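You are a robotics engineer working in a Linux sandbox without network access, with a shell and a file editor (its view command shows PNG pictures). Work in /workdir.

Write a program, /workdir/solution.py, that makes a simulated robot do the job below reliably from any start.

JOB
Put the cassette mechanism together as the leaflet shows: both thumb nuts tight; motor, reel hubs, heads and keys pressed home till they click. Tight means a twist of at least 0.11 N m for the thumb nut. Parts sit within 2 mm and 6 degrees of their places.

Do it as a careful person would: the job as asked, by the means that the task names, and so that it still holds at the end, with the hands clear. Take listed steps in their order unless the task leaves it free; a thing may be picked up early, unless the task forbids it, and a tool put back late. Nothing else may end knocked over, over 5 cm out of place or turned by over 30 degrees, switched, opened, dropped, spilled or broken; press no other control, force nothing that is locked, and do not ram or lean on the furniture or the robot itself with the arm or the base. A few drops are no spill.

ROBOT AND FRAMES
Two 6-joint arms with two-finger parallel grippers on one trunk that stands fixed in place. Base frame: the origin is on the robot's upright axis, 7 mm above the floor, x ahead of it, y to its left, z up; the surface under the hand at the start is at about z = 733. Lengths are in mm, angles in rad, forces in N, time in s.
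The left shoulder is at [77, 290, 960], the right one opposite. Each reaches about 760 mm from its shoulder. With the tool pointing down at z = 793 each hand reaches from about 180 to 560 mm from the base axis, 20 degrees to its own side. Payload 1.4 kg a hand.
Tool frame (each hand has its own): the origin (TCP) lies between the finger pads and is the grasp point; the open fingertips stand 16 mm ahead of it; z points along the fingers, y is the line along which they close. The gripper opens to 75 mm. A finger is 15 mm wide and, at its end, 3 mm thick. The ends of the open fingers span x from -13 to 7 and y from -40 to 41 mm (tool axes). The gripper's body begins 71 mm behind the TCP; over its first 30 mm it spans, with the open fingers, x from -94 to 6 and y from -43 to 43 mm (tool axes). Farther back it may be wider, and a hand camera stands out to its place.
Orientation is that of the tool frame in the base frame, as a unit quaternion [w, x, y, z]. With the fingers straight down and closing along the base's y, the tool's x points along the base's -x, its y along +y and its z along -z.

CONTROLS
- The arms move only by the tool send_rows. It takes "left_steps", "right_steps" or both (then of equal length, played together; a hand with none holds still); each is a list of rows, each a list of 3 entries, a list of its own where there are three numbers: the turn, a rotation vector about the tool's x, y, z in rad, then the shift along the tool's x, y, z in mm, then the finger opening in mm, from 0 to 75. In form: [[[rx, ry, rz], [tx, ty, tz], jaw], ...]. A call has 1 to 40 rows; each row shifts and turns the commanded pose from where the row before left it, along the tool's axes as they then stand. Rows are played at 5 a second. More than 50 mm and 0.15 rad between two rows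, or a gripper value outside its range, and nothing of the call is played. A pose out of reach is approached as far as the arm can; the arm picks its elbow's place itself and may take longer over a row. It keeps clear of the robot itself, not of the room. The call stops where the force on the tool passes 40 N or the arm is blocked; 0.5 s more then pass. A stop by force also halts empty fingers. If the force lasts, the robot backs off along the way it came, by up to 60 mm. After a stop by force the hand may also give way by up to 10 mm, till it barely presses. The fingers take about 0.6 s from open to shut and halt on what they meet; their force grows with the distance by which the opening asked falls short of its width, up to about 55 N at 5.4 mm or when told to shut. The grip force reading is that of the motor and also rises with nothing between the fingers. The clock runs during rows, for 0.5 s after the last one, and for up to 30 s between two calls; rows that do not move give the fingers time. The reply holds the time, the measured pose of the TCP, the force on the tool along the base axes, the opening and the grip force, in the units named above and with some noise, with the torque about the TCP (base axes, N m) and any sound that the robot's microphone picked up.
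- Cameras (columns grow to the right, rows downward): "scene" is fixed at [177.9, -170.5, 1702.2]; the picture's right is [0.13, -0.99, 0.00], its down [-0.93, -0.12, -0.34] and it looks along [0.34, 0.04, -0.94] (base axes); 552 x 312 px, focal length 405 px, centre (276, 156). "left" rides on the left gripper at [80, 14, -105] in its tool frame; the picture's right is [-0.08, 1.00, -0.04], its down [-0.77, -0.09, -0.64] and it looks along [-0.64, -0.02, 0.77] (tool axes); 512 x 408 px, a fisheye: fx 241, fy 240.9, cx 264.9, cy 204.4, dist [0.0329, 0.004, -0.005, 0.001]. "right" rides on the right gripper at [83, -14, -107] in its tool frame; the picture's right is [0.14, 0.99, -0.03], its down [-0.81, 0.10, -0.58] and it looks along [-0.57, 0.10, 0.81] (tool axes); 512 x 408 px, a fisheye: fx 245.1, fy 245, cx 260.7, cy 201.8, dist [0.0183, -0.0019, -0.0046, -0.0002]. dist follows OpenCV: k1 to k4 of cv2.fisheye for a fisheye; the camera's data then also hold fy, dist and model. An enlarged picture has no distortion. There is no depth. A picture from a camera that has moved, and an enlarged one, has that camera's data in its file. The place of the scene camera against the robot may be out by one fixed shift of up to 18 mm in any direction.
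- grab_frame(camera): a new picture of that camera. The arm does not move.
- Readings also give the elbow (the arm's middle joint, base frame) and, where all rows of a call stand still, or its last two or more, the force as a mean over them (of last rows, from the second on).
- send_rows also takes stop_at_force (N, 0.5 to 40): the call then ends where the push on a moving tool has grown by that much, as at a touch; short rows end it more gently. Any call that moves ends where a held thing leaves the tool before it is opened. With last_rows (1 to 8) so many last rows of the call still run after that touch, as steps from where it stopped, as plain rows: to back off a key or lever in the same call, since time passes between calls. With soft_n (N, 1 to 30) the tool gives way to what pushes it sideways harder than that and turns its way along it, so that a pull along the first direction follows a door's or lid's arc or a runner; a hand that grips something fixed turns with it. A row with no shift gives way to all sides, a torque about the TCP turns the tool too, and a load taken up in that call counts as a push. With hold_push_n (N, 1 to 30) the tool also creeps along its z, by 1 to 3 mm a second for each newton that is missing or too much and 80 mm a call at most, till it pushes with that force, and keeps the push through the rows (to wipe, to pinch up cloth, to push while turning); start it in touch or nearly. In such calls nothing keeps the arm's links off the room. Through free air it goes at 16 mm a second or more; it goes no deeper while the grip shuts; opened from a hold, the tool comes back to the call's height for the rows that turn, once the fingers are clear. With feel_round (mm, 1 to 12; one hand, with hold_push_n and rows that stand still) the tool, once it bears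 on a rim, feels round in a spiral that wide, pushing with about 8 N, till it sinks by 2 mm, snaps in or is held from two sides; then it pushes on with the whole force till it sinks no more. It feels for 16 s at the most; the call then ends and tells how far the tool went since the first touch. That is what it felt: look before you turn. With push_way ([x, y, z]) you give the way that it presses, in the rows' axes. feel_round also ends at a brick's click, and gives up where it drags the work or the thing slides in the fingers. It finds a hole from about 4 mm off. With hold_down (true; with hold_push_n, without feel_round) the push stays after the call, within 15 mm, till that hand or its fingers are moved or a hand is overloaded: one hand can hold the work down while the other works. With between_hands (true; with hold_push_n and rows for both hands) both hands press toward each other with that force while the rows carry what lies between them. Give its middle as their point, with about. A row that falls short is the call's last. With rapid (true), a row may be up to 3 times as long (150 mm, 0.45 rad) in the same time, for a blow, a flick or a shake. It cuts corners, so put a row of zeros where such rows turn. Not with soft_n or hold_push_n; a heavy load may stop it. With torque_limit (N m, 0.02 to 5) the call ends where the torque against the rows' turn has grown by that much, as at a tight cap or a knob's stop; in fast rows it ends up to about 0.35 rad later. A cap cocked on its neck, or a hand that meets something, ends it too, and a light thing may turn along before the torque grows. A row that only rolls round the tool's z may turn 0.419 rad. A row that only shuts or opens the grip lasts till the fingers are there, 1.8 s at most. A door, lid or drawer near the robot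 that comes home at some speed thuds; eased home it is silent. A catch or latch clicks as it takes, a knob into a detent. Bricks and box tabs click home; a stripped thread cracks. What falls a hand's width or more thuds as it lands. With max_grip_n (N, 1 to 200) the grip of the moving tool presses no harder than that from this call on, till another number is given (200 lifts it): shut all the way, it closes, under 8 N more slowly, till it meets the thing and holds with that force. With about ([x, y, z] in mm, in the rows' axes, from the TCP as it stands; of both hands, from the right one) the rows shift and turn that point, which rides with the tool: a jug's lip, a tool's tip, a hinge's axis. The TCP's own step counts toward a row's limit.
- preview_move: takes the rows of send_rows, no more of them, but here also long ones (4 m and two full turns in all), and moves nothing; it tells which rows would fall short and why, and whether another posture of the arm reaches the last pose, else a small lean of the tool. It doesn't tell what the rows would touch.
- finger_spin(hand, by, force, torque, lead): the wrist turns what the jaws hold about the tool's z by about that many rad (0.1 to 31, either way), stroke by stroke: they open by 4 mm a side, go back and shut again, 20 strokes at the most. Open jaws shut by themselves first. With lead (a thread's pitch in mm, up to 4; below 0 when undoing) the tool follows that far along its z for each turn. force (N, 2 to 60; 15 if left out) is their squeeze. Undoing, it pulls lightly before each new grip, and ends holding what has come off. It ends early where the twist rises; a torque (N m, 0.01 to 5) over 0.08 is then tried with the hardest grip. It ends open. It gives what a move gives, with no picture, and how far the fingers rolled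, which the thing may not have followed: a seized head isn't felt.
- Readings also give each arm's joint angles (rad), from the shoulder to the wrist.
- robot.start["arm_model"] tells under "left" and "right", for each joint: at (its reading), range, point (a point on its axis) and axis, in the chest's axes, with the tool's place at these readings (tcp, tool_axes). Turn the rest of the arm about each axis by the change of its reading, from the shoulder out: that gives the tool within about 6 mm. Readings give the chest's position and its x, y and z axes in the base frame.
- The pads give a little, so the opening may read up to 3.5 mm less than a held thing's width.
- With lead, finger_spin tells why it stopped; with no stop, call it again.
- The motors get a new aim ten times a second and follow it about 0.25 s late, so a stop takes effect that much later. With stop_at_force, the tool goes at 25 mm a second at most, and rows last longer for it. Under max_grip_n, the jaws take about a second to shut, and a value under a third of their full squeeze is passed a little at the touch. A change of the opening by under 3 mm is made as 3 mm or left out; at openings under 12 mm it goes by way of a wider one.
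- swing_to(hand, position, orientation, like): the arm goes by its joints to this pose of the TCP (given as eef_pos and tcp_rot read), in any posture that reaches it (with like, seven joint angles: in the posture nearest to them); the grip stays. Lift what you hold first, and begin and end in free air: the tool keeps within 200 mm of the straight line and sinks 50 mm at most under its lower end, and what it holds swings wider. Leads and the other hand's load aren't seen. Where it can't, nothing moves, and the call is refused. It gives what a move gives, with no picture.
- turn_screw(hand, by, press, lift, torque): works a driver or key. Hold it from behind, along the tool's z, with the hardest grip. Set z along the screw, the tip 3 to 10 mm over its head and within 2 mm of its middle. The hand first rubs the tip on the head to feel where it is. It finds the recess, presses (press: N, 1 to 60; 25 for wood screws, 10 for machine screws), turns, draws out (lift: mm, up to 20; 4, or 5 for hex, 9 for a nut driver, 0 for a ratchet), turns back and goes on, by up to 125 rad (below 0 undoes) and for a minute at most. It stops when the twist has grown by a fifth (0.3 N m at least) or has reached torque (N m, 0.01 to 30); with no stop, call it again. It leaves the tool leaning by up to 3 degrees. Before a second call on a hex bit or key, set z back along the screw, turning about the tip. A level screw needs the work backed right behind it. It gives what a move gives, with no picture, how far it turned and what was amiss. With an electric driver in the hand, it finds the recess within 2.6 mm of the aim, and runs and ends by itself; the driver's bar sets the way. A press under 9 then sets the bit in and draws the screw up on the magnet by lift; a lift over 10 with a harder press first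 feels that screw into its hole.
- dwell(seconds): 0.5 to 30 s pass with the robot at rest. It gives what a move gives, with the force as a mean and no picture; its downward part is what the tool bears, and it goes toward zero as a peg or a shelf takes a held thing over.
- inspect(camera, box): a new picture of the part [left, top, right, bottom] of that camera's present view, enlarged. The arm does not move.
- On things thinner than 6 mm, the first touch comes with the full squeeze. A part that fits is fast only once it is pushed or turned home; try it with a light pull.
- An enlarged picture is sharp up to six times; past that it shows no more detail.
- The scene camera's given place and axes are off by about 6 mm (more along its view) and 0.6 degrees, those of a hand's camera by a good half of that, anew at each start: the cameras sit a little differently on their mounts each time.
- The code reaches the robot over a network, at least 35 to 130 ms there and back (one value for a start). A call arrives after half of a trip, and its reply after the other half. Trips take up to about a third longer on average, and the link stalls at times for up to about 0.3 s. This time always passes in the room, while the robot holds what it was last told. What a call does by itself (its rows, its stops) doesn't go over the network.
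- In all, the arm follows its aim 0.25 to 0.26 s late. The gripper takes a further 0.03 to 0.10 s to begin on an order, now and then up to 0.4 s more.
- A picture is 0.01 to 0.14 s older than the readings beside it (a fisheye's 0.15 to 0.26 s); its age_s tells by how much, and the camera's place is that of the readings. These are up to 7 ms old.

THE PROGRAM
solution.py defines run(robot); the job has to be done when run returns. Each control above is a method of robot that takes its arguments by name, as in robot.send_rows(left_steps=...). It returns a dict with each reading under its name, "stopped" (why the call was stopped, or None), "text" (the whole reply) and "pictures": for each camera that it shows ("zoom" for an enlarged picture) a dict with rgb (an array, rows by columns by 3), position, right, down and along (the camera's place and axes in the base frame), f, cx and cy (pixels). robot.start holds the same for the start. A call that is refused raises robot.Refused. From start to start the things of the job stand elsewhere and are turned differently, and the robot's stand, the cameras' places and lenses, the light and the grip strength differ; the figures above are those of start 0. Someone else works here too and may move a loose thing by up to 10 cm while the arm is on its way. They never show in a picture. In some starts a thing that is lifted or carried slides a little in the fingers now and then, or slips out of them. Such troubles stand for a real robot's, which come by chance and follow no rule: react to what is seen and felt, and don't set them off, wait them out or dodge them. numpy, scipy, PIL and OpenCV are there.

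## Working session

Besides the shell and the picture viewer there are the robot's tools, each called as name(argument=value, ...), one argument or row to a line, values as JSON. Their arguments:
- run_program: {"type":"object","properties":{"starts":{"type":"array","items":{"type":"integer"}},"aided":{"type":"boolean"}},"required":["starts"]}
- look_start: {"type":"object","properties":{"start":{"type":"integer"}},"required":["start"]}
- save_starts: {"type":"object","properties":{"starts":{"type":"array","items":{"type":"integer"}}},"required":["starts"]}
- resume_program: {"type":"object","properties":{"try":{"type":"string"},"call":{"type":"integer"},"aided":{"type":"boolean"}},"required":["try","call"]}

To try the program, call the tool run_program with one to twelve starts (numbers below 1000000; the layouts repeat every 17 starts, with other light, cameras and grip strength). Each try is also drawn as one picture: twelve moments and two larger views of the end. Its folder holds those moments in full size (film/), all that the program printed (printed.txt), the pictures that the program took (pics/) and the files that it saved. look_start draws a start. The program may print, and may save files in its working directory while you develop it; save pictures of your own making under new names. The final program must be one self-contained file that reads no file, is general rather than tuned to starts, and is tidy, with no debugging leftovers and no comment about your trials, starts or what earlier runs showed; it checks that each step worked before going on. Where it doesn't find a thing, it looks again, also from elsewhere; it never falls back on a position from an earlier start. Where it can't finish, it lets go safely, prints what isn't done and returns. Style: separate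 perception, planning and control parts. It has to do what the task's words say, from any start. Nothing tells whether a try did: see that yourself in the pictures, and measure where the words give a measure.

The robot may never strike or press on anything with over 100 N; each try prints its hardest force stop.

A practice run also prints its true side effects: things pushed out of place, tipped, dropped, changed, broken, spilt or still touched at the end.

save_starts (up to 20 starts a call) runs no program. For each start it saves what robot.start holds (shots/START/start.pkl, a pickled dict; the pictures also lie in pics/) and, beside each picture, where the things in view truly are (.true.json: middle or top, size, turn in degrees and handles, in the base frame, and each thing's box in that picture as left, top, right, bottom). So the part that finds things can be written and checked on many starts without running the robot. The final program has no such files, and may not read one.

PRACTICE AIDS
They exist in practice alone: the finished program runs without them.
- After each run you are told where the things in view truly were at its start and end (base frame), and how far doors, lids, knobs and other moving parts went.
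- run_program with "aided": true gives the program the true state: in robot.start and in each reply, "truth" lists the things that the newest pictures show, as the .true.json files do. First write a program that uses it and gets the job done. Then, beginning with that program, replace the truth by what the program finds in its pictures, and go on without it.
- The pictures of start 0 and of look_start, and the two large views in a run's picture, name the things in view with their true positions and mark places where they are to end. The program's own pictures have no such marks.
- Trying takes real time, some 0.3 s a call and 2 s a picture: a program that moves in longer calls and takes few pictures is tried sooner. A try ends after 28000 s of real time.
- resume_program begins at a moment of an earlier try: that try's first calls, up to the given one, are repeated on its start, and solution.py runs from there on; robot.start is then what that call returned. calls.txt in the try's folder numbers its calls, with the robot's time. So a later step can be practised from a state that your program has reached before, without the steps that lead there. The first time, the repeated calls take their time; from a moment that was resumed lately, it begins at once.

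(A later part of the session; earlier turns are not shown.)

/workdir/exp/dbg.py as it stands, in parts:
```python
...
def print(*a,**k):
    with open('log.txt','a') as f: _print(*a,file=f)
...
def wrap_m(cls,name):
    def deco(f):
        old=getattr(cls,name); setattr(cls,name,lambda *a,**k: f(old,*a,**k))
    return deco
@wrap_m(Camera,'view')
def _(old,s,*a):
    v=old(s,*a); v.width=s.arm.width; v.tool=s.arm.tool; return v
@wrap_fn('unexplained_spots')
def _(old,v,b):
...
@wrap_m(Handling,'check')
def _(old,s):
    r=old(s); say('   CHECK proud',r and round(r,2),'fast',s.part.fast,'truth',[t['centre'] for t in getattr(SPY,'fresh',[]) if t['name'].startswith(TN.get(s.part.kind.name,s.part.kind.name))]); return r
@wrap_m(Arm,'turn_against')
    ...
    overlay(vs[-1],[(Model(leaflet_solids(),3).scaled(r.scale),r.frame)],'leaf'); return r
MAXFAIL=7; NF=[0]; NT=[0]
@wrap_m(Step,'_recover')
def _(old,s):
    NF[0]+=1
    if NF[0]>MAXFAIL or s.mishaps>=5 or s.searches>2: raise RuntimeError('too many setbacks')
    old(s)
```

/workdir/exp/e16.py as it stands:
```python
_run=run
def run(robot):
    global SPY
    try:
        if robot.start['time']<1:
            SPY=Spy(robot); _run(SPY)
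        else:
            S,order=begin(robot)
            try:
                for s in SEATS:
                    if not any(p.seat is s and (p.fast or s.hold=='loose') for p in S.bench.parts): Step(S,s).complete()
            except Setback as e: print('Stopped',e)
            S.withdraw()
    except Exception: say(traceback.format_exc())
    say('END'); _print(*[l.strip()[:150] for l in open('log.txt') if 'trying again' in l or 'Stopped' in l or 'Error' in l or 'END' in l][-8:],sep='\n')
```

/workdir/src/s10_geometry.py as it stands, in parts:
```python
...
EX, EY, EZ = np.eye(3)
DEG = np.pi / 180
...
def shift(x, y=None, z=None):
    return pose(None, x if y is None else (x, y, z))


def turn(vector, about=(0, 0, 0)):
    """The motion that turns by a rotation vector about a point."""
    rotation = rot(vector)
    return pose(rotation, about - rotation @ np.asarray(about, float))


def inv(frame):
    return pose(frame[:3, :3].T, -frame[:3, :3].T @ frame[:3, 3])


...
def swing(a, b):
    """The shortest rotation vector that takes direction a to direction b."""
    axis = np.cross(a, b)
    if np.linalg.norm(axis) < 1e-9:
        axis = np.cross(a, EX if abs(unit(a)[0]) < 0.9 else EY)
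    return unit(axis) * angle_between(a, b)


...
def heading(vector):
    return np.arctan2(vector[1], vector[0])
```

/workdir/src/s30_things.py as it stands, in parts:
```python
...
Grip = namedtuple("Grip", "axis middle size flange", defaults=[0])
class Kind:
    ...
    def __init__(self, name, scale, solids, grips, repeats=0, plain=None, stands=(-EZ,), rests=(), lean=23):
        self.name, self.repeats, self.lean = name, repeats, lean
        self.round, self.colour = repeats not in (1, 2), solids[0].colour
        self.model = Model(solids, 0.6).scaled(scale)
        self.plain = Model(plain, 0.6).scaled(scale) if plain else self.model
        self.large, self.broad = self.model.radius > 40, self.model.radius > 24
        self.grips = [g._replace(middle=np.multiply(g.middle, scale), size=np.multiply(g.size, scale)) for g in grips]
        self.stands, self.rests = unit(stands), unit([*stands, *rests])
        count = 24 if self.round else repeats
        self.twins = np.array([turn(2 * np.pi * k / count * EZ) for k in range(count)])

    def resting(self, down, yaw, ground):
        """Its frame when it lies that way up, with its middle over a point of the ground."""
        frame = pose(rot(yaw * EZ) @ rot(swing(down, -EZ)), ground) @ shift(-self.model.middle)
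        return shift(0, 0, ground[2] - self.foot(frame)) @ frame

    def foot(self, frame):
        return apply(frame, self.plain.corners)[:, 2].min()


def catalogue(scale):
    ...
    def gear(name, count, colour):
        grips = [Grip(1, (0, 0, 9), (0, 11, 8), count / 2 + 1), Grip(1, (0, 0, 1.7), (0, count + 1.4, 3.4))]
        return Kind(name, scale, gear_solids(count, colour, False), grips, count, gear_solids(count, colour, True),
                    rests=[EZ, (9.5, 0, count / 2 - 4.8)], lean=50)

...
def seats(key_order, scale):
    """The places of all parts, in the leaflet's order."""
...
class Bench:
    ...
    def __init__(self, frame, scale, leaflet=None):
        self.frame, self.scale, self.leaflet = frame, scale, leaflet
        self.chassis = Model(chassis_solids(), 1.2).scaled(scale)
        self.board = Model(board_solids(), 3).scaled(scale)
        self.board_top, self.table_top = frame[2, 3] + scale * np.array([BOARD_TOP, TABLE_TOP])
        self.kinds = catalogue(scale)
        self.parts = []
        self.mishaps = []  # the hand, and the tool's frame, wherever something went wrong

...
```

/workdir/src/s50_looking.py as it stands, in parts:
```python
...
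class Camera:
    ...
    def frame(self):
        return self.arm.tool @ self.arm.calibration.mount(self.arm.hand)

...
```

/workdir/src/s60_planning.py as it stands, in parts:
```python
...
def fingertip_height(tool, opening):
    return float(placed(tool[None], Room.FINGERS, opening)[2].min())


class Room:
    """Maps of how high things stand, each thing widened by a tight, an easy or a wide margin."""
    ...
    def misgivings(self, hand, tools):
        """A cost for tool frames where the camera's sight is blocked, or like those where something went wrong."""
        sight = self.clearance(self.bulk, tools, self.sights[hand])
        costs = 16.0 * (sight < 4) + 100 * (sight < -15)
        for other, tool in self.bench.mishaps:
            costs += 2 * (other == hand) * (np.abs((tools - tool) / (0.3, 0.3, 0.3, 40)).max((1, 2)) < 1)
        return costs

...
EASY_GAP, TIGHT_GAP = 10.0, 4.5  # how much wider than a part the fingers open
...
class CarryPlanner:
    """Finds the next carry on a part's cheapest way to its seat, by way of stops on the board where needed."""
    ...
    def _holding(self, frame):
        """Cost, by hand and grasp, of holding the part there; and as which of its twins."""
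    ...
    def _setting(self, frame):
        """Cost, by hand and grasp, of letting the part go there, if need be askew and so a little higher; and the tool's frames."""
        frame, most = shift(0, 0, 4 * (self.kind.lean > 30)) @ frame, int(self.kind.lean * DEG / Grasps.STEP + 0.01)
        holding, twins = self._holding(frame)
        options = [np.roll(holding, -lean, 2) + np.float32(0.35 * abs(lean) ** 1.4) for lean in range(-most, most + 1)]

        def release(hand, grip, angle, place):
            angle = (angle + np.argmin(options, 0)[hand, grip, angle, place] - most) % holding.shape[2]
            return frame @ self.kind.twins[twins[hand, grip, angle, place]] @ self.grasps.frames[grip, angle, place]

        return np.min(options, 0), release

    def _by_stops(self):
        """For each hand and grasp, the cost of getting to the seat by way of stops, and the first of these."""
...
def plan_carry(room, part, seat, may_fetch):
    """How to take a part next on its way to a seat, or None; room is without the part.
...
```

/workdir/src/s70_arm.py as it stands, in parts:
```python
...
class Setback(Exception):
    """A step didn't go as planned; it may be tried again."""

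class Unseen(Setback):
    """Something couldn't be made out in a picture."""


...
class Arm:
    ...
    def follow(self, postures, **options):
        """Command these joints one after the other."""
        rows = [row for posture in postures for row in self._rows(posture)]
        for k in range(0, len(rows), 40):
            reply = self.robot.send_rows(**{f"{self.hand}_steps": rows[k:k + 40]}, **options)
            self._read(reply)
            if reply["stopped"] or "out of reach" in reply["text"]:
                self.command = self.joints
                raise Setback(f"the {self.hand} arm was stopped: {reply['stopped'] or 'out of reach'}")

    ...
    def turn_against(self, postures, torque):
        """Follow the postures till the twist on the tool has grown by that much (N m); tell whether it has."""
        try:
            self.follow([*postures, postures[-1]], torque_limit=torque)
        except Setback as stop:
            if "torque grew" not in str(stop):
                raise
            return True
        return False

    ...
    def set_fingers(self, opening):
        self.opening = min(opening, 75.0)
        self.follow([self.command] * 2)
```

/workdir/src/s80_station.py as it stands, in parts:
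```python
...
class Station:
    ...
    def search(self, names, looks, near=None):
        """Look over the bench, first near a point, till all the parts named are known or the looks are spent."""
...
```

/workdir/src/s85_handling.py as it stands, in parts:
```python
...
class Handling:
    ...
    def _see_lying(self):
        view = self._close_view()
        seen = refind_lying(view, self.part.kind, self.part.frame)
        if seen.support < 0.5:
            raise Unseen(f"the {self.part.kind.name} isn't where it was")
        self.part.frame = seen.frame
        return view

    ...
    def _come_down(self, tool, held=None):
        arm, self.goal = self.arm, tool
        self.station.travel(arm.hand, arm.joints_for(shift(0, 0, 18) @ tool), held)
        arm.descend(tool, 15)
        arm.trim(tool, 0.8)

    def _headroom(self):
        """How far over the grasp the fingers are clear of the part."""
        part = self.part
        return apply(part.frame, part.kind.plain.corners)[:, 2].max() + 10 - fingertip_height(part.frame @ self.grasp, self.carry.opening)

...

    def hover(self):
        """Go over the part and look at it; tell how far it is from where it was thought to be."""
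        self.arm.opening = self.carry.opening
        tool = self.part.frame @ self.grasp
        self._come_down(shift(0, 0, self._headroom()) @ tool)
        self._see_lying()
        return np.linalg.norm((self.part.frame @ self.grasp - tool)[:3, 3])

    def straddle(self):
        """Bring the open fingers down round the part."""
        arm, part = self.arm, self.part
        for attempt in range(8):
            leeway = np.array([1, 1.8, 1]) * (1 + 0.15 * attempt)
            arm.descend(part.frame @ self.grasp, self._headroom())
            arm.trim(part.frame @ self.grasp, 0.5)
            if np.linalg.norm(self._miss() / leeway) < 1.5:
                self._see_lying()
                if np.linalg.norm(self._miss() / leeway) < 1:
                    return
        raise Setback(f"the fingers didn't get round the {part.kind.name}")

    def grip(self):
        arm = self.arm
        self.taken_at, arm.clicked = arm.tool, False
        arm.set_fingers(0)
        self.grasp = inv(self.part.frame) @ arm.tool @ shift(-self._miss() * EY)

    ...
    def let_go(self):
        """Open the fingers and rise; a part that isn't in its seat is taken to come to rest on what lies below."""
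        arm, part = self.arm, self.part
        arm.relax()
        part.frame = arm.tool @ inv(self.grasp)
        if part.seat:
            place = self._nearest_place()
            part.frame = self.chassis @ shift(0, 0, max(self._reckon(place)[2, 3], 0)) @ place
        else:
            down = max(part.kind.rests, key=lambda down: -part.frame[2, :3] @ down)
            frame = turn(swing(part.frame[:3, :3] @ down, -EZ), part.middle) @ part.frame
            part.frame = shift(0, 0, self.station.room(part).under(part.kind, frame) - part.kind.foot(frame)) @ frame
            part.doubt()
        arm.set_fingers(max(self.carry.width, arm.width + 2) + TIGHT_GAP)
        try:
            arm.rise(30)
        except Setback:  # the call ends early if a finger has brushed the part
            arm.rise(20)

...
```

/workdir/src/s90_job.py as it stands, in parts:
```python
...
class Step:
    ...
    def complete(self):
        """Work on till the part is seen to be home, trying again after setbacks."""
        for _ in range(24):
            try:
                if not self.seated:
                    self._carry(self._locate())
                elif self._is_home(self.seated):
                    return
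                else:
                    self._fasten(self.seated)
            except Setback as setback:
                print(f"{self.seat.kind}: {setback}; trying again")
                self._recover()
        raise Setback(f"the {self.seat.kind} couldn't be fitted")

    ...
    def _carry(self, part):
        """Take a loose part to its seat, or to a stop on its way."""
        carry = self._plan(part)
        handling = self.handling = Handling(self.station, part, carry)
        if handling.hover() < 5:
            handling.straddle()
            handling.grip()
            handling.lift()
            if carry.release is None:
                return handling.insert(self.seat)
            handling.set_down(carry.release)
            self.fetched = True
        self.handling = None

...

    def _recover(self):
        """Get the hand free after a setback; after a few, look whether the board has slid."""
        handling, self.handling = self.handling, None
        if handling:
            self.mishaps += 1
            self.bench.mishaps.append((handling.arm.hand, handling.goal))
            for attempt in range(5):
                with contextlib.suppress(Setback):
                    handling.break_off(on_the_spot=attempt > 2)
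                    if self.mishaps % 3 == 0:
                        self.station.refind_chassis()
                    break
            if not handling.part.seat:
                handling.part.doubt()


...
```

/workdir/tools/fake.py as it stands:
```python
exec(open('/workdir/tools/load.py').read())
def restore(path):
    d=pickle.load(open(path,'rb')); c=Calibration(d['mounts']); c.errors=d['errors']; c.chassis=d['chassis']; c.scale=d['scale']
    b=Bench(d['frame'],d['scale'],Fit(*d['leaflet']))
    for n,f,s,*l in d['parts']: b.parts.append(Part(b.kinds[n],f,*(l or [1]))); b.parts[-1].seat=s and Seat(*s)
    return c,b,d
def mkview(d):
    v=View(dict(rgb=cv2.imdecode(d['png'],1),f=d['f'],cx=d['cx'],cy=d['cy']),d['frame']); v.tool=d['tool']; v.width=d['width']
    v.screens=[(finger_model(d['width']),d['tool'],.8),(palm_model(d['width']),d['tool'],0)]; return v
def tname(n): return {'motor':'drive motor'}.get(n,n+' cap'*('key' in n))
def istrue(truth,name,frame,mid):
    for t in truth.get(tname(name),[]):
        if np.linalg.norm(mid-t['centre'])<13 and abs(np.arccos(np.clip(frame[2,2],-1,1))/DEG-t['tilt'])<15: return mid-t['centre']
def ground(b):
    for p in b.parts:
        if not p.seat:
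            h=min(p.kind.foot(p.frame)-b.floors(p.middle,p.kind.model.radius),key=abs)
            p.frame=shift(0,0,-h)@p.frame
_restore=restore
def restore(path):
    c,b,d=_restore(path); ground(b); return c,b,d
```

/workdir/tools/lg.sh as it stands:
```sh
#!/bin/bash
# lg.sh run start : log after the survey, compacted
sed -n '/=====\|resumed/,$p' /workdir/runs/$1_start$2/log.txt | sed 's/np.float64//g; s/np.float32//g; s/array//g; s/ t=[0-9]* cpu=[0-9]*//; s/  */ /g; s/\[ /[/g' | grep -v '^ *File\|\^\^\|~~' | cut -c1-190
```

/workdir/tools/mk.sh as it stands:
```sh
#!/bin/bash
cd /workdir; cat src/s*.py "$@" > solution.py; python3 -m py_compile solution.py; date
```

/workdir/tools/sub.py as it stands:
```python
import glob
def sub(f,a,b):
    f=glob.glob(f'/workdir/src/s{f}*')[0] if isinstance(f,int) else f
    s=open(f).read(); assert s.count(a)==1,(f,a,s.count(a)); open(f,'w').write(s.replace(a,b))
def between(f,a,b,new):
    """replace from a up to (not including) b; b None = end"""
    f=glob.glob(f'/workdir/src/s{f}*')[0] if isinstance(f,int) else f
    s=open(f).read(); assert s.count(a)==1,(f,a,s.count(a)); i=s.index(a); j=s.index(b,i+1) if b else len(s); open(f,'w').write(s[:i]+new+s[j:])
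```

```bash
cd /workdir && cat > /tmp/w5.py <<'E'
import glob,re,numpy as np
D=[]
for f in glob.glob('runs/029_*/log.txt')+glob.glob('runs/03*/log.txt'):
    L=open(f).read().split('\n')
    for i,l in enumerate(L):
        if ' PLAN ' in l:
            for m in L[i+1:i+3]:
                r=re.search(r'lying (\S+) \[(.*?)\]',m)
                if r and float(r[1])>.5: D.append((np.linalg.norm(np.array(r[2].split(),float)),f[5:16],l.split(' PLAN ')[1][:40],r[2])); break
d=np.array([x[0] for x in D]); print(len(d),np.percentile(d,[50,90,97]))
for x in sorted(D)[-12:]: print(x)
E
python3 /tmp/w5.py; cat > /tmp/w6.py <<'E'
exec(open('/workdir/tools/fake.py').read())
c,b,d=_restore('runs/033_start51/st/0672_plan.pkl')
p=[p for p in b.parts if p.kind.name=='reel hub' and not p.seat][0]; s=seats(d['order'],b.scale)[10]
R=Room(b,c,p); P=CarryPlanner(R,p.kind,b.frame@shift(s.place)); by,_=P._by_stops()
print(p.kind.foot(p.frame)-b.board_top,p.frame[2])
ang=np.arange(48)*7.5
for F in (p.frame,p.frame@turn(heading(p.frame[2,:2])*EZ)):
    t=P._holding(F)[0]+P.grasps.costs
    for g in range(2):
        print('grip',g,'take',{a:round(float(v),1) for a,v in zip(ang,t[:,g].min((0,2))) if np.isfinite(v)})
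        print('   on',{a:round(float(v),1) for a,v in zip(ang,by[:,g].min((0,2))) if v<20})
        print('   tot',{a:round(float(v),1) for a,v in zip(ang,(t+by)[:,g].min((0,2))) if v<45})
E
python3 /tmp/w6.py | sed 's/np.float64//g'
```

```text
373 [2.06397674 3.970385   5.82988175]
(np.float64(5.872818744010409), '033_start60', "flywheel [398.48  33.95 749.51] ('left',", '-1.4  0.2 -5.7')
(np.float64(5.957348403442592), '033_start53', "record key [589.05 -54.18 741.94] ('left", '-1.3 -5.8  0.4')
(np.float64(6.009159675029446), '033_start57', "flywheel [504.64 -56.65 763.87] ('right'", ' 0.1 -1.9 -5.7')
(np.float64(6.385138996137829), '029_start45', "flywheel [387.39 -25.2  747.7 ] ('right'", ' 1.3  0.8 -6.2')
(np.float64(6.43117407632541), '033_start53', "flywheel [338.95 -31.82 745.23] ('left',", '-4.6 -4.2  1.6')
(np.float64(6.431174076325411), '029_start39', "flywheel [408.52 -21.73 753.19] ('right'", '-0.6  0.2 -6.4')
(np.float64(6.460650122085237), '029_start44', "flywheel [467.06 -73.43 755.01] ('right'", '-1.4  0.3 -6.3')
(np.float64(6.5038450166036395), '033_start53', "record key [593.23 -58.43 742.46] ('righ", ' 0.5 -2.2 -6.1')
(np.float64(7.382411530116701), '033_start53', "thumb nut [ 615.37 -306.53  736.5 ] ('ri", '-2.7 -2.5 -6.4')
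(np.float64(7.638062581571324), '033_start60', "erase head [ 349.14 -285.51  738.27] ('r", ' 7.2 -1.1  2.3')
(np.float64(9.272000862812728), '033_start53', "reel hub [ 606.11 -243.88  745.13] ('rig", ' 3.3  8.2 -2.8')
(np.float64(9.481561052906848), '030_start38', "deck plate [296.36 229.32 741.83] ('left", ' 3.3 -2.6 -8.5')
0.034482290678397476 [ -0.96  -0.07  -0.28 748.12]
grip 0 take {}
   on {(0.0): 8.5, (7.5): 8.6, (15.0): 8.6, (22.5): 8.8, (30.0): 9.0, (37.5): 9.2, (45.0): 9.6, (52.5): 10.0, (60.0): 10.6, (67.5): 11.3, (75.0): 12.1, (82.5): 13.0, (270.0): 13.2, (277.5): 12.3, (285.0): 11.5, (292.5): 10.8, (300.0): 10.2, (307.5): 9.8, (315.0): 9.4, (322.5): 9.1, (330.0): 8.9, (337.5): 8.7, (345.0): 8.6, (352.5): 8.5}
   tot {}
grip 1 take {(52.5): 8.3, (60.0): 6.9, (67.5): 6.4, (75.0): 6.1, (82.5): 5.9, (90.0): 5.8, (97.5): 5.6, (105.0): 5.6, (112.5): 5.6, (120.0): 5.7, (127.5): 5.9, (135.0): 6.3, (217.5): 7.5, (225.0): 6.5, (232.5): 6.1, (240.0): 5.9, (247.5): 5.8, (255.0): 5.7, (262.5): 5.7, (270.0): 5.8, (277.5): 5.9, (285.0): 6.2}
   on {(0.0): 8.5, (7.5): 8.6, (15.0): 8.6, (22.5): 8.8, (30.0): 9.0, (37.5): 9.3, (45.0): 9.6, (52.5): 10.2, (60.0): 10.9, (67.5): 11.7, (75.0): 12.6, (285.0): 12.5, (292.5): 11.6, (300.0): 10.8, (307.5): 10.1, (315.0): 9.5, (322.5): 9.1, (330.0): 8.9, (337.5): 8.7, (345.0): 8.6, (352.5): 8.5}
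   tot {(52.5): 36.3, (60.0): 34.5, (67.5): 33.8, (75.0): 33.2, (82.5): 32.8, (90.0): 32.5, (97.5): 32.3, (105.0): 32.2, (112.5): 32.3, (120.0): 32.4, (127.5): 32.8, (135.0): 33.5, (217.5): 34.8, (225.0): 33.6, (232.5): 33.0, (240.0): 32.6, (247.5): 32.4, (255.0): 32.3, (262.5): 32.4, (270.0): 32.6, (277.5): 32.8, (285.0): 33.3}
grip 0 take {}
   on {(0.0): 8.5, (7.5): 8.6, (15.0): 8.6, (22.5): 8.8, (30.0): 9.0, (37.5): 9.2, (45.0): 9.6, (52.5): 10.0, (60.0): 10.6, (67.5): 11.3, (75.0): 12.1, (82.5): 13.0, (270.0): 13.2, (277.5): 12.3, (285.0): 11.5, (292.5): 10.8, (300.0): 10.2, (307.5): 9.8, (315.0): 9.4, (322.5): 9.1, (330.0): 8.9, (337.5): 8.7, (345.0): 8.6, (352.5): 8.5}
   tot {}
grip 1 take {(52.5): 9.9, (60.0): 6.8, (67.5): 6.4, (75.0): 6.1, (82.5): 5.9, (90.0): 5.7, (97.5): 5.6, (105.0): 5.6, (112.5): 5.6, (120.0): 5.7, (127.5): 5.9, (135.0): 6.2, (142.5): 10.5, (217.5): 8.8, (225.0): 6.7, (232.5): 6.2, (240.0): 5.9, (247.5): 5.8, (255.0): 5.7, (262.5): 5.7, (270.0): 5.8, (277.5): 5.9, (285.0): 6.1, (292.5): 6.5}
   on {(0.0): 8.5, (7.5): 8.6, (15.0): 8.6, (22.5): 8.8, (30.0): 9.0, (37.5): 9.3, (45.0): 9.6, (52.5): 10.2, (60.0): 10.9, (67.5): 11.7, (75.0): 12.6, (285.0): 12.5, (292.5): 11.6, (300.0): 10.8, (307.5): 10.1, (315.0): 9.5, (322.5): 9.1, (330.0): 8.9, (337.5): 8.7, (345.0): 8.6, (352.5): 8.5}
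   tot {(52.5): 37.9, (60.0): 34.5, (67.5): 33.7, (75.0): 33.2, (82.5): 32.7, (90.0): 32.5, (97.5): 32.3, (105.0): 32.2, (112.5): 32.3, (120.0): 32.4, (127.5): 32.8, (135.0): 33.4, (142.5): 38.0, (217.5): 36.1, (225.0): 33.8, (232.5): 33.1, (240.0): 32.6, (247.5): 32.4, (255.0): 32.3, (262.5): 32.4, (270.0): 32.6, (277.5): 32.8, (285.0): 20.4, (292.5): 33.9}
```

```bash
cd /workdir && python3 - <<'E'
exec(open('tools/sub.py').read())
sub(60,"4 * (self.kind.lean > 30)","8 * (self.kind.lean > 30)")
sub(30,'''rests=[EZ, (9.5, 0, count / 2 - 4.8)], lean=50)''','''stands=[-EZ, (9.5, 0, count / 2 - 4.8)], rests=[EZ], lean=60)''')
E
python3 /tmp/w6.py | sed 's/np.float64//g' | grep tot; cat > /tmp/w7.py <<'E'
exec(open('/workdir/tools/fake.py').read())
def chain(c,b,p,s):
    for n in range(5):
        t=time.time(); R=Room(b,c,p); r=plan_carry(R,p,s,n==0)
        if r is None: print('  NONE'); break
        T=p.frame@r.grasp; tl=lambda T: round(np.arccos(-T[2,2])/DEG*(1 if T[2,0]<0 else -1))
        print('  ',r.hand,'w',round(r.width,1),'cost',round(r.cost,1),'part',round(np.arccos(np.clip(p.frame[2,2],-1,1))/DEG),'tilt',tl(T),end=' ')
        if r.release is None: print('seat'); break
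        goal=r.release@inv(r.grasp); print('-> tilt',tl(r.release),'part',round(np.arccos(np.clip(goal[2,2],-1,1))/DEG),'foot-tip',round(p.kind.foot(goal)-fingertip_height(r.release,r.width),1),round(time.time()-t),'s')
        down=max(p.kind.rests,key=lambda dn:-goal[2,:3]@dn); p.frame=goal
        g=turn(swing(p.frame[:3,:3]@down,-EZ),p.middle)@p.frame; p.frame=shift(0,0,b.board_top-p.kind.foot(g))@g
if __name__=='__main__':
  c,b,d=_restore('runs/033_start51/st/0672_plan.pkl')
  p=[p for p in b.parts if p.kind.name=='reel hub' and not p.seat][0]; chain(c,b,p,seats(d['order'],b.scale)[10])
  for k in (2,3,0):
    c,b,d=restore('runs/033_start54/st/0243_plan.pkl'); s=seats(d['order'],b.scale)[k]
    p=[p for p in b.parts if p.kind.name=='idler gear'][0]; m=p.middle; b.parts=[q for q in b.parts if not q.seat]
    p.kind=b.kinds[s.kind]; p.frame=p.kind.resting(EZ,0,np.r_[m[:2],b.board_top]); print(s.kind); chain(c,b,p,s)
E
python3 /tmp/w7.py
```

```text
   tot {}
   tot {(52.5): 18.9, (60.0): 18.3, (67.5): 18.8, (75.0): 20.5, (82.5): 30.1, (90.0): 29.8, (97.5): 29.6, (105.0): 29.6, (112.5): 29.6, (120.0): 29.8, (127.5): 30.1, (135.0): 30.8, (217.5): 32.1, (225.0): 30.9, (232.5): 30.3, (240.0): 30.0, (247.5): 29.7, (255.0): 29.7, (262.5): 29.7, (270.0): 19.1, (277.5): 20.1, (285.0): 19.6}
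   tot {}
   tot {(52.5): 20.1, (60.0): 18.3, (67.5): 18.1, (75.0): 18.7, (82.5): 30.0, (90.0): 29.8, (97.5): 29.6, (105.0): 29.6, (112.5): 29.6, (120.0): 29.8, (127.5): 30.1, (135.0): 30.7, (142.5): 35.3, (217.5): 33.4, (225.0): 31.1, (232.5): 30.4, (240.0): 30.0, (247.5): 29.8, (255.0): 29.7, (262.5): 29.7, (270.0): 19.1, (277.5): 18.4, (285.0): 17.8, (292.5): 20.5}
   right w 15.9 cost 6.9 part 107 tilt 47 -> tilt -30 part 30 foot-tip 3.3 15 s
   right w 9.6 cost 1.8 part 0 tilt 0 seat
idler gear
   right w 18.0 cost 3.9 part 180 tilt -30 -> tilt 36 part 114 foot-tip 1.9 7 s
   left w 18.0 cost 3.9 part 180 tilt -30 -> tilt 36 part 114 foot-tip -2.5 7 s
   left w 18.0 cost 3.9 part 180 tilt -30 -> tilt 36 part 114 foot-tip -2.5 7 s
   left w 18.0 cost 3.9 part 180 tilt -30 -> tilt 36 part 114 foot-tip -2.5 7 s
   left w 18.0 cost 3.9 part 180 tilt -30 -> tilt 36 part 114 foot-tip -2.5 7 s
cam gear
   right w 27.2 cost 3.5 part 180 tilt -15 -> tilt 32 part 134 foot-tip 2.0 8 s
   left w 27.2 cost 3.8 part 180 tilt 30 -> tilt -16 part 134 foot-tip -3.4 8 s
   left w 27.2 cost 3.8 part 180 tilt 30 -> tilt -16 part 134 foot-tip -3.4 8 s
   left w 27.2 cost 3.8 part 180 tilt 30 -> tilt -16 part 134 foot-tip -3.4 9 s
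   left w 27.2 cost 3.8 part 180 tilt 30 -> tilt -16 part 134 foot-tip -3.4 9 s
reel gear
   right w 32.8 cost 3.6 part 180 tilt 23 -> tilt -15 part 142 foot-tip -3.9 6 s
   right w 32.8 cost 3.6 part 180 tilt 23 -> tilt -15 part 142 foot-tip -3.9 8 s
   right w 32.8 cost 3.6 part 180 tilt 23 -> tilt -15 part 142 foot-tip -3.9 7 s
   right w 32.8 cost 3.6 part 180 tilt 23 -> tilt -15 part 142 foot-tip -3.9 7 s
   right w 32.8 cost 3.6 part 180 tilt 23 -> tilt -15 part 142 foot-tip -3.9 8 s
```

```bash
cd /workdir && sed -i 's/^        down=max(p.kind.rests/        if p.kind.round: goal=goal@turn(heading(-goal[2,:2])*EZ)\n        down=max(p.kind.rests/' /tmp/w7.py && sed -i 's/^                down=max(p.kind.rests/                if p.kind.round: goal=goal@turn(heading(-goal[2,:2])*EZ)\n                down=max(p.kind.rests/' tools/plan_all.py && python3 /tmp/w7.py
```

```text
   right w 15.9 cost 6.9 part 107 tilt 47 -> tilt -30 part 30 foot-tip 3.3 18 s
   right w 9.6 cost 1.8 part 0 tilt 0 seat
idler gear
   right w 18.0 cost 3.9 part 180 tilt -30 -> tilt 36 part 114 foot-tip 1.9 9 s
   left w 18.0 cost 4.3 part 114 tilt -39 -> tilt 52 part 23 foot-tip 2.4 10 s
   right w 10.2 cost 2.6 part 0 tilt 0 seat
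cam gear
   right w 27.2 cost 3.5 part 180 tilt -15 -> tilt 32 part 134 foot-tip 2.0 10 s
   left w 27.2 cost 4.9 part 134 tilt 52 -> tilt -37 part 45 foot-tip -3.2 10 s
   left w 10.2 cost 2.6 part 0 tilt 0 seat
reel gear
   right w 32.8 cost 3.6 part 180 tilt 23 -> tilt -15 part 142 foot-tip -3.9 6 s
   right w 32.8 cost 5.1 part 142 tilt 52 -> tilt -37 part 53 foot-tip -6.4 7 s
   right w 10.2 cost 2.6 part 0 tilt 0 seat
```

```bash
cd /workdir && python3 - <<'E'
exec(open('tools/sub.py').read())
sub(85,'''        arm.set_fingers(max(self.carry.width, arm.width + 2) + TIGHT_GAP)
''','''        opening = max(self.carry.width, arm.width + 2) + TIGHT_GAP
        rims = [2 * grip.flange for grip in part.kind.grips if 0 < 2 * grip.flange < opening + 6]  # a fingertip may catch on these
        arm.set_fingers(max([opening] + [rim + TIGHT_GAP for rim in rims]))
''')
sub(30,"size=np.multiply(g.size, scale)) for g in grips]","size=np.multiply(g.size, scale)) for g in grips]")
sub(30,"[g._replace(middle=np.multiply(g.middle, scale), size=np.multiply(g.size, scale)) for g in grips]","[Grip(grip.axis, *(np.multiply(measure, scale) for measure in grip[1:])) for grip in grips]")
between(85,'    def hover(self):','    def straddle','''    def hover(self):
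        """Go over the part and look at it; tell whether it lies as the plan has it."""
        self.arm.opening, planned = self.carry.opening, self.part.frame
        self._come_down(shift(0, 0, self._headroom()) @ planned @ self.grasp)
        self._see_lying()
        x, y, z = ((self.part.frame - planned) @ self.grasp)[:3, 3]
        if np.hypot(x, y) > 5 and not self.part.seat:
            self.part.frame = shift(0, 0, -z) @ self.part.frame
            return False
        return True

''')
sub(90,"if handling.hover() < 5:","if handling.hover():")
sub(70,'''class Unseen(Setback):''','''class Halted(Setback):
    """The robot ended a move early."""


class Unseen(Setback):''')
sub(70,'raise Setback(f"the {self.hand} arm was stopped','raise Halted(f"the {self.hand} arm was stopped')
sub(70,"except Setback as stop:","except Halted as stop:")
sub(85,"except Setback:  # the call ends","except Halted:  # the call ends")
sub(90,"self._recover()\n","self._recover(setback)\n")
sub(90,"def _recover(self):","def _recover(self, setback):")
sub(90,"(handling.arm.hand, handling.goal))","(handling.arm.hand, handling.goal, 8 if isinstance(setback, Halted) else 2))")
sub(60,"for other, tool in self.bench.mishaps:\n            costs += 2 * (other","for other, tool, weight in self.bench.mishaps:\n            costs += weight * (other")
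sub(30,"# the hand, and the tool's frame, wherever something went wrong","# wherever something went wrong: the hand, the tool's frame, and how much it counts")
sub('exp/e16.py',"def _(old,s):\n    NF","def _(old,s,*a):\n    NF"); sub('exp/e16.py',"    old(s)\n","    old(s,*a)\n")
sub('exp/e16.py',"_run=run\n","""@wrap_m(Step,'_carry')
def _(old,s,p):
    s.carries=getattr(s,'carries',0)+1
    if s.carries>11: raise RuntimeError('too many carries')
    old(s,p)
_run=run
""")
E
python3 tools/taps.py 033 | awk -F'|' 'NF>1 || /head/ || / d[6-9] / || / d[0-9][0-9] /' | cut -c1-230
```

```text
4 motor      53 n=0    d7 0.9/3.0(-0.0 0.1 1.4) SNAP
6 deck plate 51 n=0    d7 0.5/9.7(-0.5 0.8 1.3)
6 deck plate 53 n=0    d8 0.4/0.3(-0.8 1.0 10.1) | 0.7/2.9(-0.0 0.1 1.3)
6 deck plate 60 n=0    d9 1.2/2.7(-1.1 -0.0 10.1) | 0.5/7.8(0.1 0.4 4.7)
7 thumb nut  58 n=0    d10 0.4/3.3(0.1 0.4 5.3) | 0.4/6.3(0.1 0.4 5.4) | 1.2/4.7(-0.7 -0.4 3.5)
9 reel hub   51 n=0    d5 2.5/3.0(-2.4 -0.9 9.4)(-2.9 -0.1 9.4) | 1.5/5.4(0.2 0.2 5.2) SNAP
11 erase hea 58 n=0    d7 0.4/1.0(-0.1 0.4 5.0) SNAP
12 play head 53 n=0    d3 0.1/0.4(0.5 -0.0 4.5) SNAP
12 play head 57 n=0    d6 0.3/1.7(0.1 0.3 5.2) SNAP
12 play head 58 n=0    d6 0.2/1.0(1.3 0.4 5.0) SNAP
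12 play head 60 n=0    d3 0.4/1.4(0.3 -0.0 4.9) SNAP
15 play key  58 n=0    d8 0.7/1.2(-1.1 -0.3 7.6)(-0.6 -1.2 7.6) | 0.6/0.8(0.8 -0.4 5.1) SNAPTraceback (most recent call last):
  File "<stdin>", line 35, in <module>
  File "<string>", line 4, in sub
AssertionError: ('exp/e16.py', 'def _(old,s):\n    NF', 0)
```

```bash
cd /workdir && cat > tools/ends.py <<'E'
import sys,glob,re,numpy as np
for f in sorted(glob.glob(f'/workdir/runs/{sys.argv[1]}_*/log.txt')):
    out=[]
    for blk in re.split(r'(?m)^#\d+ t=\d+ cpu=\d+ ===== ',open(f).read())[1:]:
        name=blk.split('\n')[0].split(); ch=re.findall(r'CHECK proud (\S+) fast (\w)|FARCHECK (\S+)',blk)
        mz=re.findall(r'turn True (\S+) .*Mz (\S+)',blk)
        out.append(name[1][:4]+':'+','.join((a[:4]+b) if a else 'far'+c[:4] for a,b,c in ch)+''.join(f' {a}°{m}' for a,m in mz))
    print(f.split('/')[-2][4:],' '.join(out))
E
python3 tools/ends.py 033
```

```text
start51 reel:0.08F reel:0.24F idle:0.75F cam:0.26F moto:0.55T flyw:4.7F,0.29F deck:-2.1F thum:2.68F,far3.23,-0.3T 53°-0.03 4°-0.01 thum:3.34F,-0.6T 57°-0.1 15°-0.02 reel:-1.1T reel:
start53 reel:0.54F reel:2.04F,0.66F idle:2.36F,1.21F cam:-2.0F moto:-2.6T flyw:5.17F,0.6F deck:NoneF,far-1.1 thum:3.2F,-2.4T 25°0.0 5°-0.07 thum:4.17F,-0.0T 56°-0.08 8°0.05 reel:1.37T reel:-0.5T eras:0.79T play:0.49T pinc:2.08F,-1.5F stop:-0.5T play:0.12T wind:-0.9T reco:-1.3T
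start54 reel:0.31F reel:0.75F idle:NoneF
start57 reel:0.29F reel:1.23F idle:2.53F,0.49F cam:0.12F moto:0.82T flyw:4.17F,1.05F deck:-1.2F thum:4.43F,0.11T 158°-0.09 4°-0.09 thum:4.93F,-0.1T 11°-0.06 2°-0.02 reel:-0.8T reel:-0.6T eras:1.74F,0.45T play:1.23T pinc:0.07F stop:-1.0T play:-0.2T wind:0.36T reco:-0.4T
start58 reel:0.48F reel:2.03F,0.13F idle:0.61F cam:0.98F moto:0.65T flyw:0.01F deck:-0.5F thum:4.66F,0.47T 23°-0.09 24°-0.06 thum:4.92F,-0.8T 158°0.03 11°-0.08 reel:-0.8T reel:0.02T eras:0.62T play:0.76T pinc:-0.3F stop:0.01T play:0.81T wind:-0.3T reco:-0.2T
start60 reel:0.7F reel:0.38F idle:0.49F cam:1.91F,-0.4F moto:3.13T,1.34T flyw:5.25F,-0.0F deck:-1.1F thum:3.67F,-0.8T 56°-0.04 12°-0.04 thum:3.43F,-0.0T 50°-0.05 7°-0.05 reel:-0.6T reel:-1.5T eras:0.93T play:0.33T pinc:-0.0F stop:-0.5T wind:-0.6T play:1.41F,-0.4T reco:-2.7T
```

```bash
cd /workdir && python3 - <<'E'
exec(open('tools/sub.py').read())
sub('exp/dbg.py',"def _(old,s):\n    NF","def _(old,s,*a):\n    NF"); sub('exp/dbg.py',"setbacks')\n    old(s)\n","setbacks')\n    old(s,*a)\n")
sub('exp/e16.py',"_run=run\n","""@wrap_m(Step,'_carry')
def _(old,s,p):
    s.carries=getattr(s,'carries',0)+1
    if s.carries>11: raise RuntimeError('too many carries')
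    old(s,p)
_run=run
""")
sub('exp/dbg.py',"MAXFAIL=7","MAXFAIL=12"); sub('exp/dbg.py',"s.mishaps>=5","s.mishaps>=7")
E
grep -h REPLY runs/033_*/log.txt | sed 's/#[0-9]*//; s/[0-9.]\+/N/g' | sort | uniq -c | sort -rn | cut -c1-260; tools/mk.sh exp/dbg.py exp/e16.py; python3 -m pyflakes solution.py 2>&1 | head -3; python3 tools/plan_all.py 9
```

```text
     38     REPLY None ['heard: snap']
     14     REPLY stopped in row N (left hand): the torque grew by the amount asked; the commanded pose is now the measured one ['stopped in row N (left hand): the torque grew by the amount asked; the commanded pose is now the measured one']
      6     REPLY stopped in row N (right hand): the torque grew by the amount asked; the commanded pose is now the measured one ['stopped in row N (right hand): the torque grew by the amount asked; the commanded pose is now the measured one']
      6     REPLY None ["left hand out of reach, approached as far as the arm can: row N (row N: the arm would meet the robot's body; short by N mm and N rad)"]
      1     REPLY stopped in row N (right hand): the held thing left the tool; the commanded pose is now the measured one ['stopped in row N (right hand): the held thing left the tool; the commanded pose is now the measured one']
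      1     REPLY None ['heard: pop']
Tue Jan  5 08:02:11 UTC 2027
python3.13: No module named pyflakes
9 033_start60 eraseh:r5@-37 s3 | playh:r3@-21 r3@-37 s3(20s) [21s]
```

```bash
cd /workdir && for s in 51 53 54 57 58 60; do tools/lg.sh 033 $s | grep -B9 -A8 "heard: pop\|held thing left" | cut -c1-150 | sed "s/^/$s /"; done
```

```text
53 #242 held 0.8 [-0.1 -0. -0.1] [0. -1. 0.]
53 #243 seat 0.58 ch [3.5 1.6 1.3] OFF [-2.86 2.35 7.48] [0. 1. -0.3]
53 #244 desc [-0.1 -0.4 -1.6] Fz 0.0
53 #246 seat 0.62 ch [-0.7 -0.6 0.4] OFF [0.48 -0.42 5.78] [-0.3 0.3 -0.1]
53 #247 sink [-0.8 0.4 -3. ] F [-0.7 -0.3 0.8]
53 #248 wiggle 5 [-3.1 -1.5 -3.5] F [-6.8 6.7 3.3]
53 #250 seat 0.5 ch [-2.3 -2.1 -1.9] OFF [-0.04 0.11 1.36] [0.4 -0.2 -0.4]
53 #252 push 14.0 tool [508.5 -21.25 772.75] F [4.2 -3.1 12.2]
53  #253 REPLY None ['heard: snap']
53  #254 REPLY None ['heard: pop']
53 #256 fingers 32.8 -> 33.3 [1. -0.5 -0.1]
53 #258 lying 0.79 [-1. 1. -0.7] [0. 0. 0.]
53 #259 seat 0.63 ch [0.2 -0.9 0.7] OFF [-0.39 -0.38 1.01] [0.7 0.3 0.1]
53 #259 CHECK proud -2.63 fast True truth [[503.0, -18.0, 769.0]]
53 motor: fitted
53 #259 ===== 5 flywheel
53 #259 PLAN flywheel [338.95 -31.82 745.23] ('left', (10.4), (20.4), 'cost', (2.9), 'tilt', -1, None)
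53 #262 lying 0.72 [-4.6 -4.2 1.6] [-1. 0. -0.]
58 #771 sink [0.2 0.3 -1. ] F [-1.2 -0.9 1.8]
58 #772 wiggle 5 [1.2 -2.8 -1.4] F [0.5 1.4 2.7]
58 #773 held 0.72 [-0.2 -0.3 0.3] [3. 0. 2.]
58 #774 seat 0.78 ch [2.1 1.3 -0.7] OFF [-0.08 0.37 4.99] [0.2 -1.2 -3.9]
58 #775 wiggle 10 [-0.8 0.3 -2.3] F [3.4 -0.1 6. ]
58 #777 push 14.0 tool [409.87 -15.62 769.29] F [0.8 -0.4 9.4]
58 #778 push 18.0 tool [410.35 -18.54 767.64] F [2. 3. 12.6]
58  #779 REPLY None ['heard: snap']
58 #783 fingers 16.4 -> 17.7 [-1.1 -0.7 -0.8]
58  #784 REPLY stopped in row 3 (right hand): the held thing left the tool; the commanded pose is now the measured one ['stopped in row 3 (right hand): t
58 #786 lying 0.81 [1.2 -0.7 -2. ] [2. 0. 1.]
58 #787 seat 0.74 ch [1.5 0.7 -0. ] OFF [0.9 -0.07 0.82] [1. -0.2 -1.6]
58 #787 CHECK proud 0.62 fast True truth [[409.0, 0.0, 758.0]]
58 erase head: fitted
58 #787 ===== 12 play head
58 #787 PLAN play head [547.09 -378.2 744.22] ('right', (16.9), (26.9), 'cost', (3.7), 'tilt', 39, (([367., -220., 757.]), 30))
58 #790 lying 0.79 [0.4 0.8 -1.8] [-0. 1. -1.]
58 #791 desc [0. 0.5 0.7] Fz 0.5
```

```bash
cd /workdir && grep -ho "heard: [a-z, ]*" runs/0*/log.txt | sort | uniq -c; grep -l "pop" runs/0*/log.txt; for f in $(grep -l "pop'" runs/0*/log.txt); do echo $f; grep -B7 -A7 "pop'" $f | sed 's/ t=[0-9]* cpu=[0-9]*//; s/  */ /g' | cut -c1-140; done | head -90
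```

```text
      4 heard: pop
    105 heard: snap
      1 heard: thud
runs/029_start39/log.txt
runs/029_start45/log.txt
runs/030_start42/log.txt
runs/033_start53/log.txt
runs/029_start39/log.txt
#272 push 14.0 tool [453.01 -37.16 777.68] F [ 0.4 -0.7 11.8]
#273 push 18.0 tool [452.65 -37.66 777.11] F [-2.3 -1.7 15.4]
#274 push 22.0 tool [452.19 -38.51 776.75] F [ 2.4 2.3 19.9]
#275 push 26.0 tool [449.59 -38.75 774.9 ] F [ 1.4 0.9 22.8]
#276 push 30.0 tool [450.03 -39.91 774.33] F [ 4.8 2.8 27.3]
#277 push 34.0 tool [446.22 -40.81 769.55] F [ 1.4 1.5 30.9]
 #279 REPLY None ['heard: snap']
 #280 REPLY None ['heard: pop']
#281 fingers 34.7 -> 35.0 [-0.4 0.5 0. ]
#283 lying 0.94 [-2.1 0. 0.1] [ 0. 0. -0.]
#284 seat 0.59 ch [ 1. 1.4 -0.7] OFF [-0.4 0.75 1.16] [ 0. 0.2 -0. ]
#284 CHECK proud 2.09 fast False truth [[456.0, -32.0, 769.0]]
#284 PLAN motor [457.07 -31.95 753.19] ('right', np.float64(29.5), np.float64(39.5), 'cost', np.float64(1.3), 'tilt', 15, None)
#287 lying 0.94 [-2. -0.1 0.1] [ 0. 0. -0.]
#288 desc [ 0.3 -0.1 -0.3] Fz 0.8
runs/029_start45/log.txt
#251 lying 0.92 [-0.4 0. 0.2] [ 0. 0. -0.]
#252 fingers 0 -> 26.4 [-0.9 0.2 -0.7]
#253 wiggle 6 [ 0.3 -0.8 -0.8] F [4.6 3.2 3.1]
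#254 push 10.0 tool [432.12 -39.1 770.75] F [5.3 5.4 7.6]
#255 push 14.0 tool [431.74 -39.13 769.95] F [ 5.1 4.4 11.3]
#256 push 18.0 tool [430.97 -38.95 768.86] F [-0.2 0.3 15.4]
 #257 REPLY None ['heard: snap']
 #258 REPLY None ['heard: pop']
#260 fingers 32.9 -> 32.4 [-0.5 -0.5 -0.6]
#262 lying 0.95 [-1.1 -1.4 -0.1] [ 0. -0. -0.]
#263 seat 0.68 ch [-1.1 0.4 -0.3] OFF [-0.9 0.39 0.5 ] [-0.3 0.1 0.1]
#263 CHECK proud 1.57 fast True truth [[435.0, -34.0, 764.0]]
motor: fitted
#263 ===== 5 flywheel
#263 PLAN flywheel [471.28 287.79 740.41] ('left', np.float64(10.3), np.float64(20.3), 'cost', np.float64(2.9), 'tilt', 0, None)
runs/030_start42/log.txt
#318 lying 0.93 [-0.3 -0.5 -0.7] [ 0. -0. -0.]
#319 seat 0.65 ch [-0.9 0.3 -0.2] OFF [0.68 0.82 1.98] [ 0.4 -0.1 -0. ]
#319 CHECK proud 1.47 fast False truth [[523.0, -194.0, 770.0]]
#319 PLAN motor [ 523.57 -194.06 756.53] ('right', np.float64(29.8), np.float64(39.8), 'cost', np.float64(1.2), 'tilt', 8, None)
#322 lying 0.93 [-0.6 0.6 -1.2] [ 0. -0. -0.]
#323 desc [-0.1 -0.1 -0.7] Fz 0.8
#324 lying 0.9 [-0.1 -0.4 0. ] [ 0. 0. -0.]
 #325 REPLY None ['heard: pop']
#325 fingers 0 -> 28.6 [ 0.1 -0.3 -0.1]
#326 wiggle 6 [-0. -1.8 -0.9] F [0.2 0.6 4.9]
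#328 push 14.0 tool [ 518.45 -198.53 779.44] F [ 1.2 0.4 12.7]
#329 push 18.0 tool [ 518.47 -198.89 778.41] F [-4.9 -1.8 14.2]
 #330 REPLY None ['heard: snap']
#333 fingers 34.8 -> 34.6 [-1. -0.3 -2. ]
#335 lying 0.94 [-0.2 -1.1 -0.4] [ 0. -0. -0.]
runs/033_start53/log.txt
#244 desc [-0.1 -0.4 -1.6] Fz 0.0
#246 seat 0.62 ch [-0.7 -0.6 0.4] OFF [ 0.48 -0.42 5.78] [-0.3 0.3 -0.1]
#247 sink [-0.8 0.4 -3. ] F [-0.7 -0.3 0.8]
#248 wiggle 5 [-3.1 -1.5 -3.5] F [-6.8 6.7 3.3]
#250 seat 0.5 ch [-2.3 -2.1 -1.9] OFF [-0.04 0.11 1.36] [ 0.4 -0.2 -0.4]
#252 push 14.0 tool [508.5 -21.25 772.75] F [ 4.2 -3.1 12.2]
 #253 REPLY None ['heard: snap']
 #254 REPLY None ['heard: pop']
#256 fingers 32.8 -> 33.3 [ 1. -0.5 -0.1]
#258 lying 0.79 [-1. 1. -0.7] [0. 0. 0.]
#259 seat 0.63 ch [ 0.2 -0.9 0.7] OFF [-0.39 -0.38 1.01] [0.7 0.3 0.1]
#259 CHECK proud -2.63 fast True truth [[503.0, -18.0, 769.0]]
motor: fitted
#259 ===== 5 flywheel
#259 PLAN flywheel [338.95 -31.82 745.23] ('left', np.float64(10.4), np.float64(20.4), 'cost', np.float64(2.9), 'tilt', -1, None)
```

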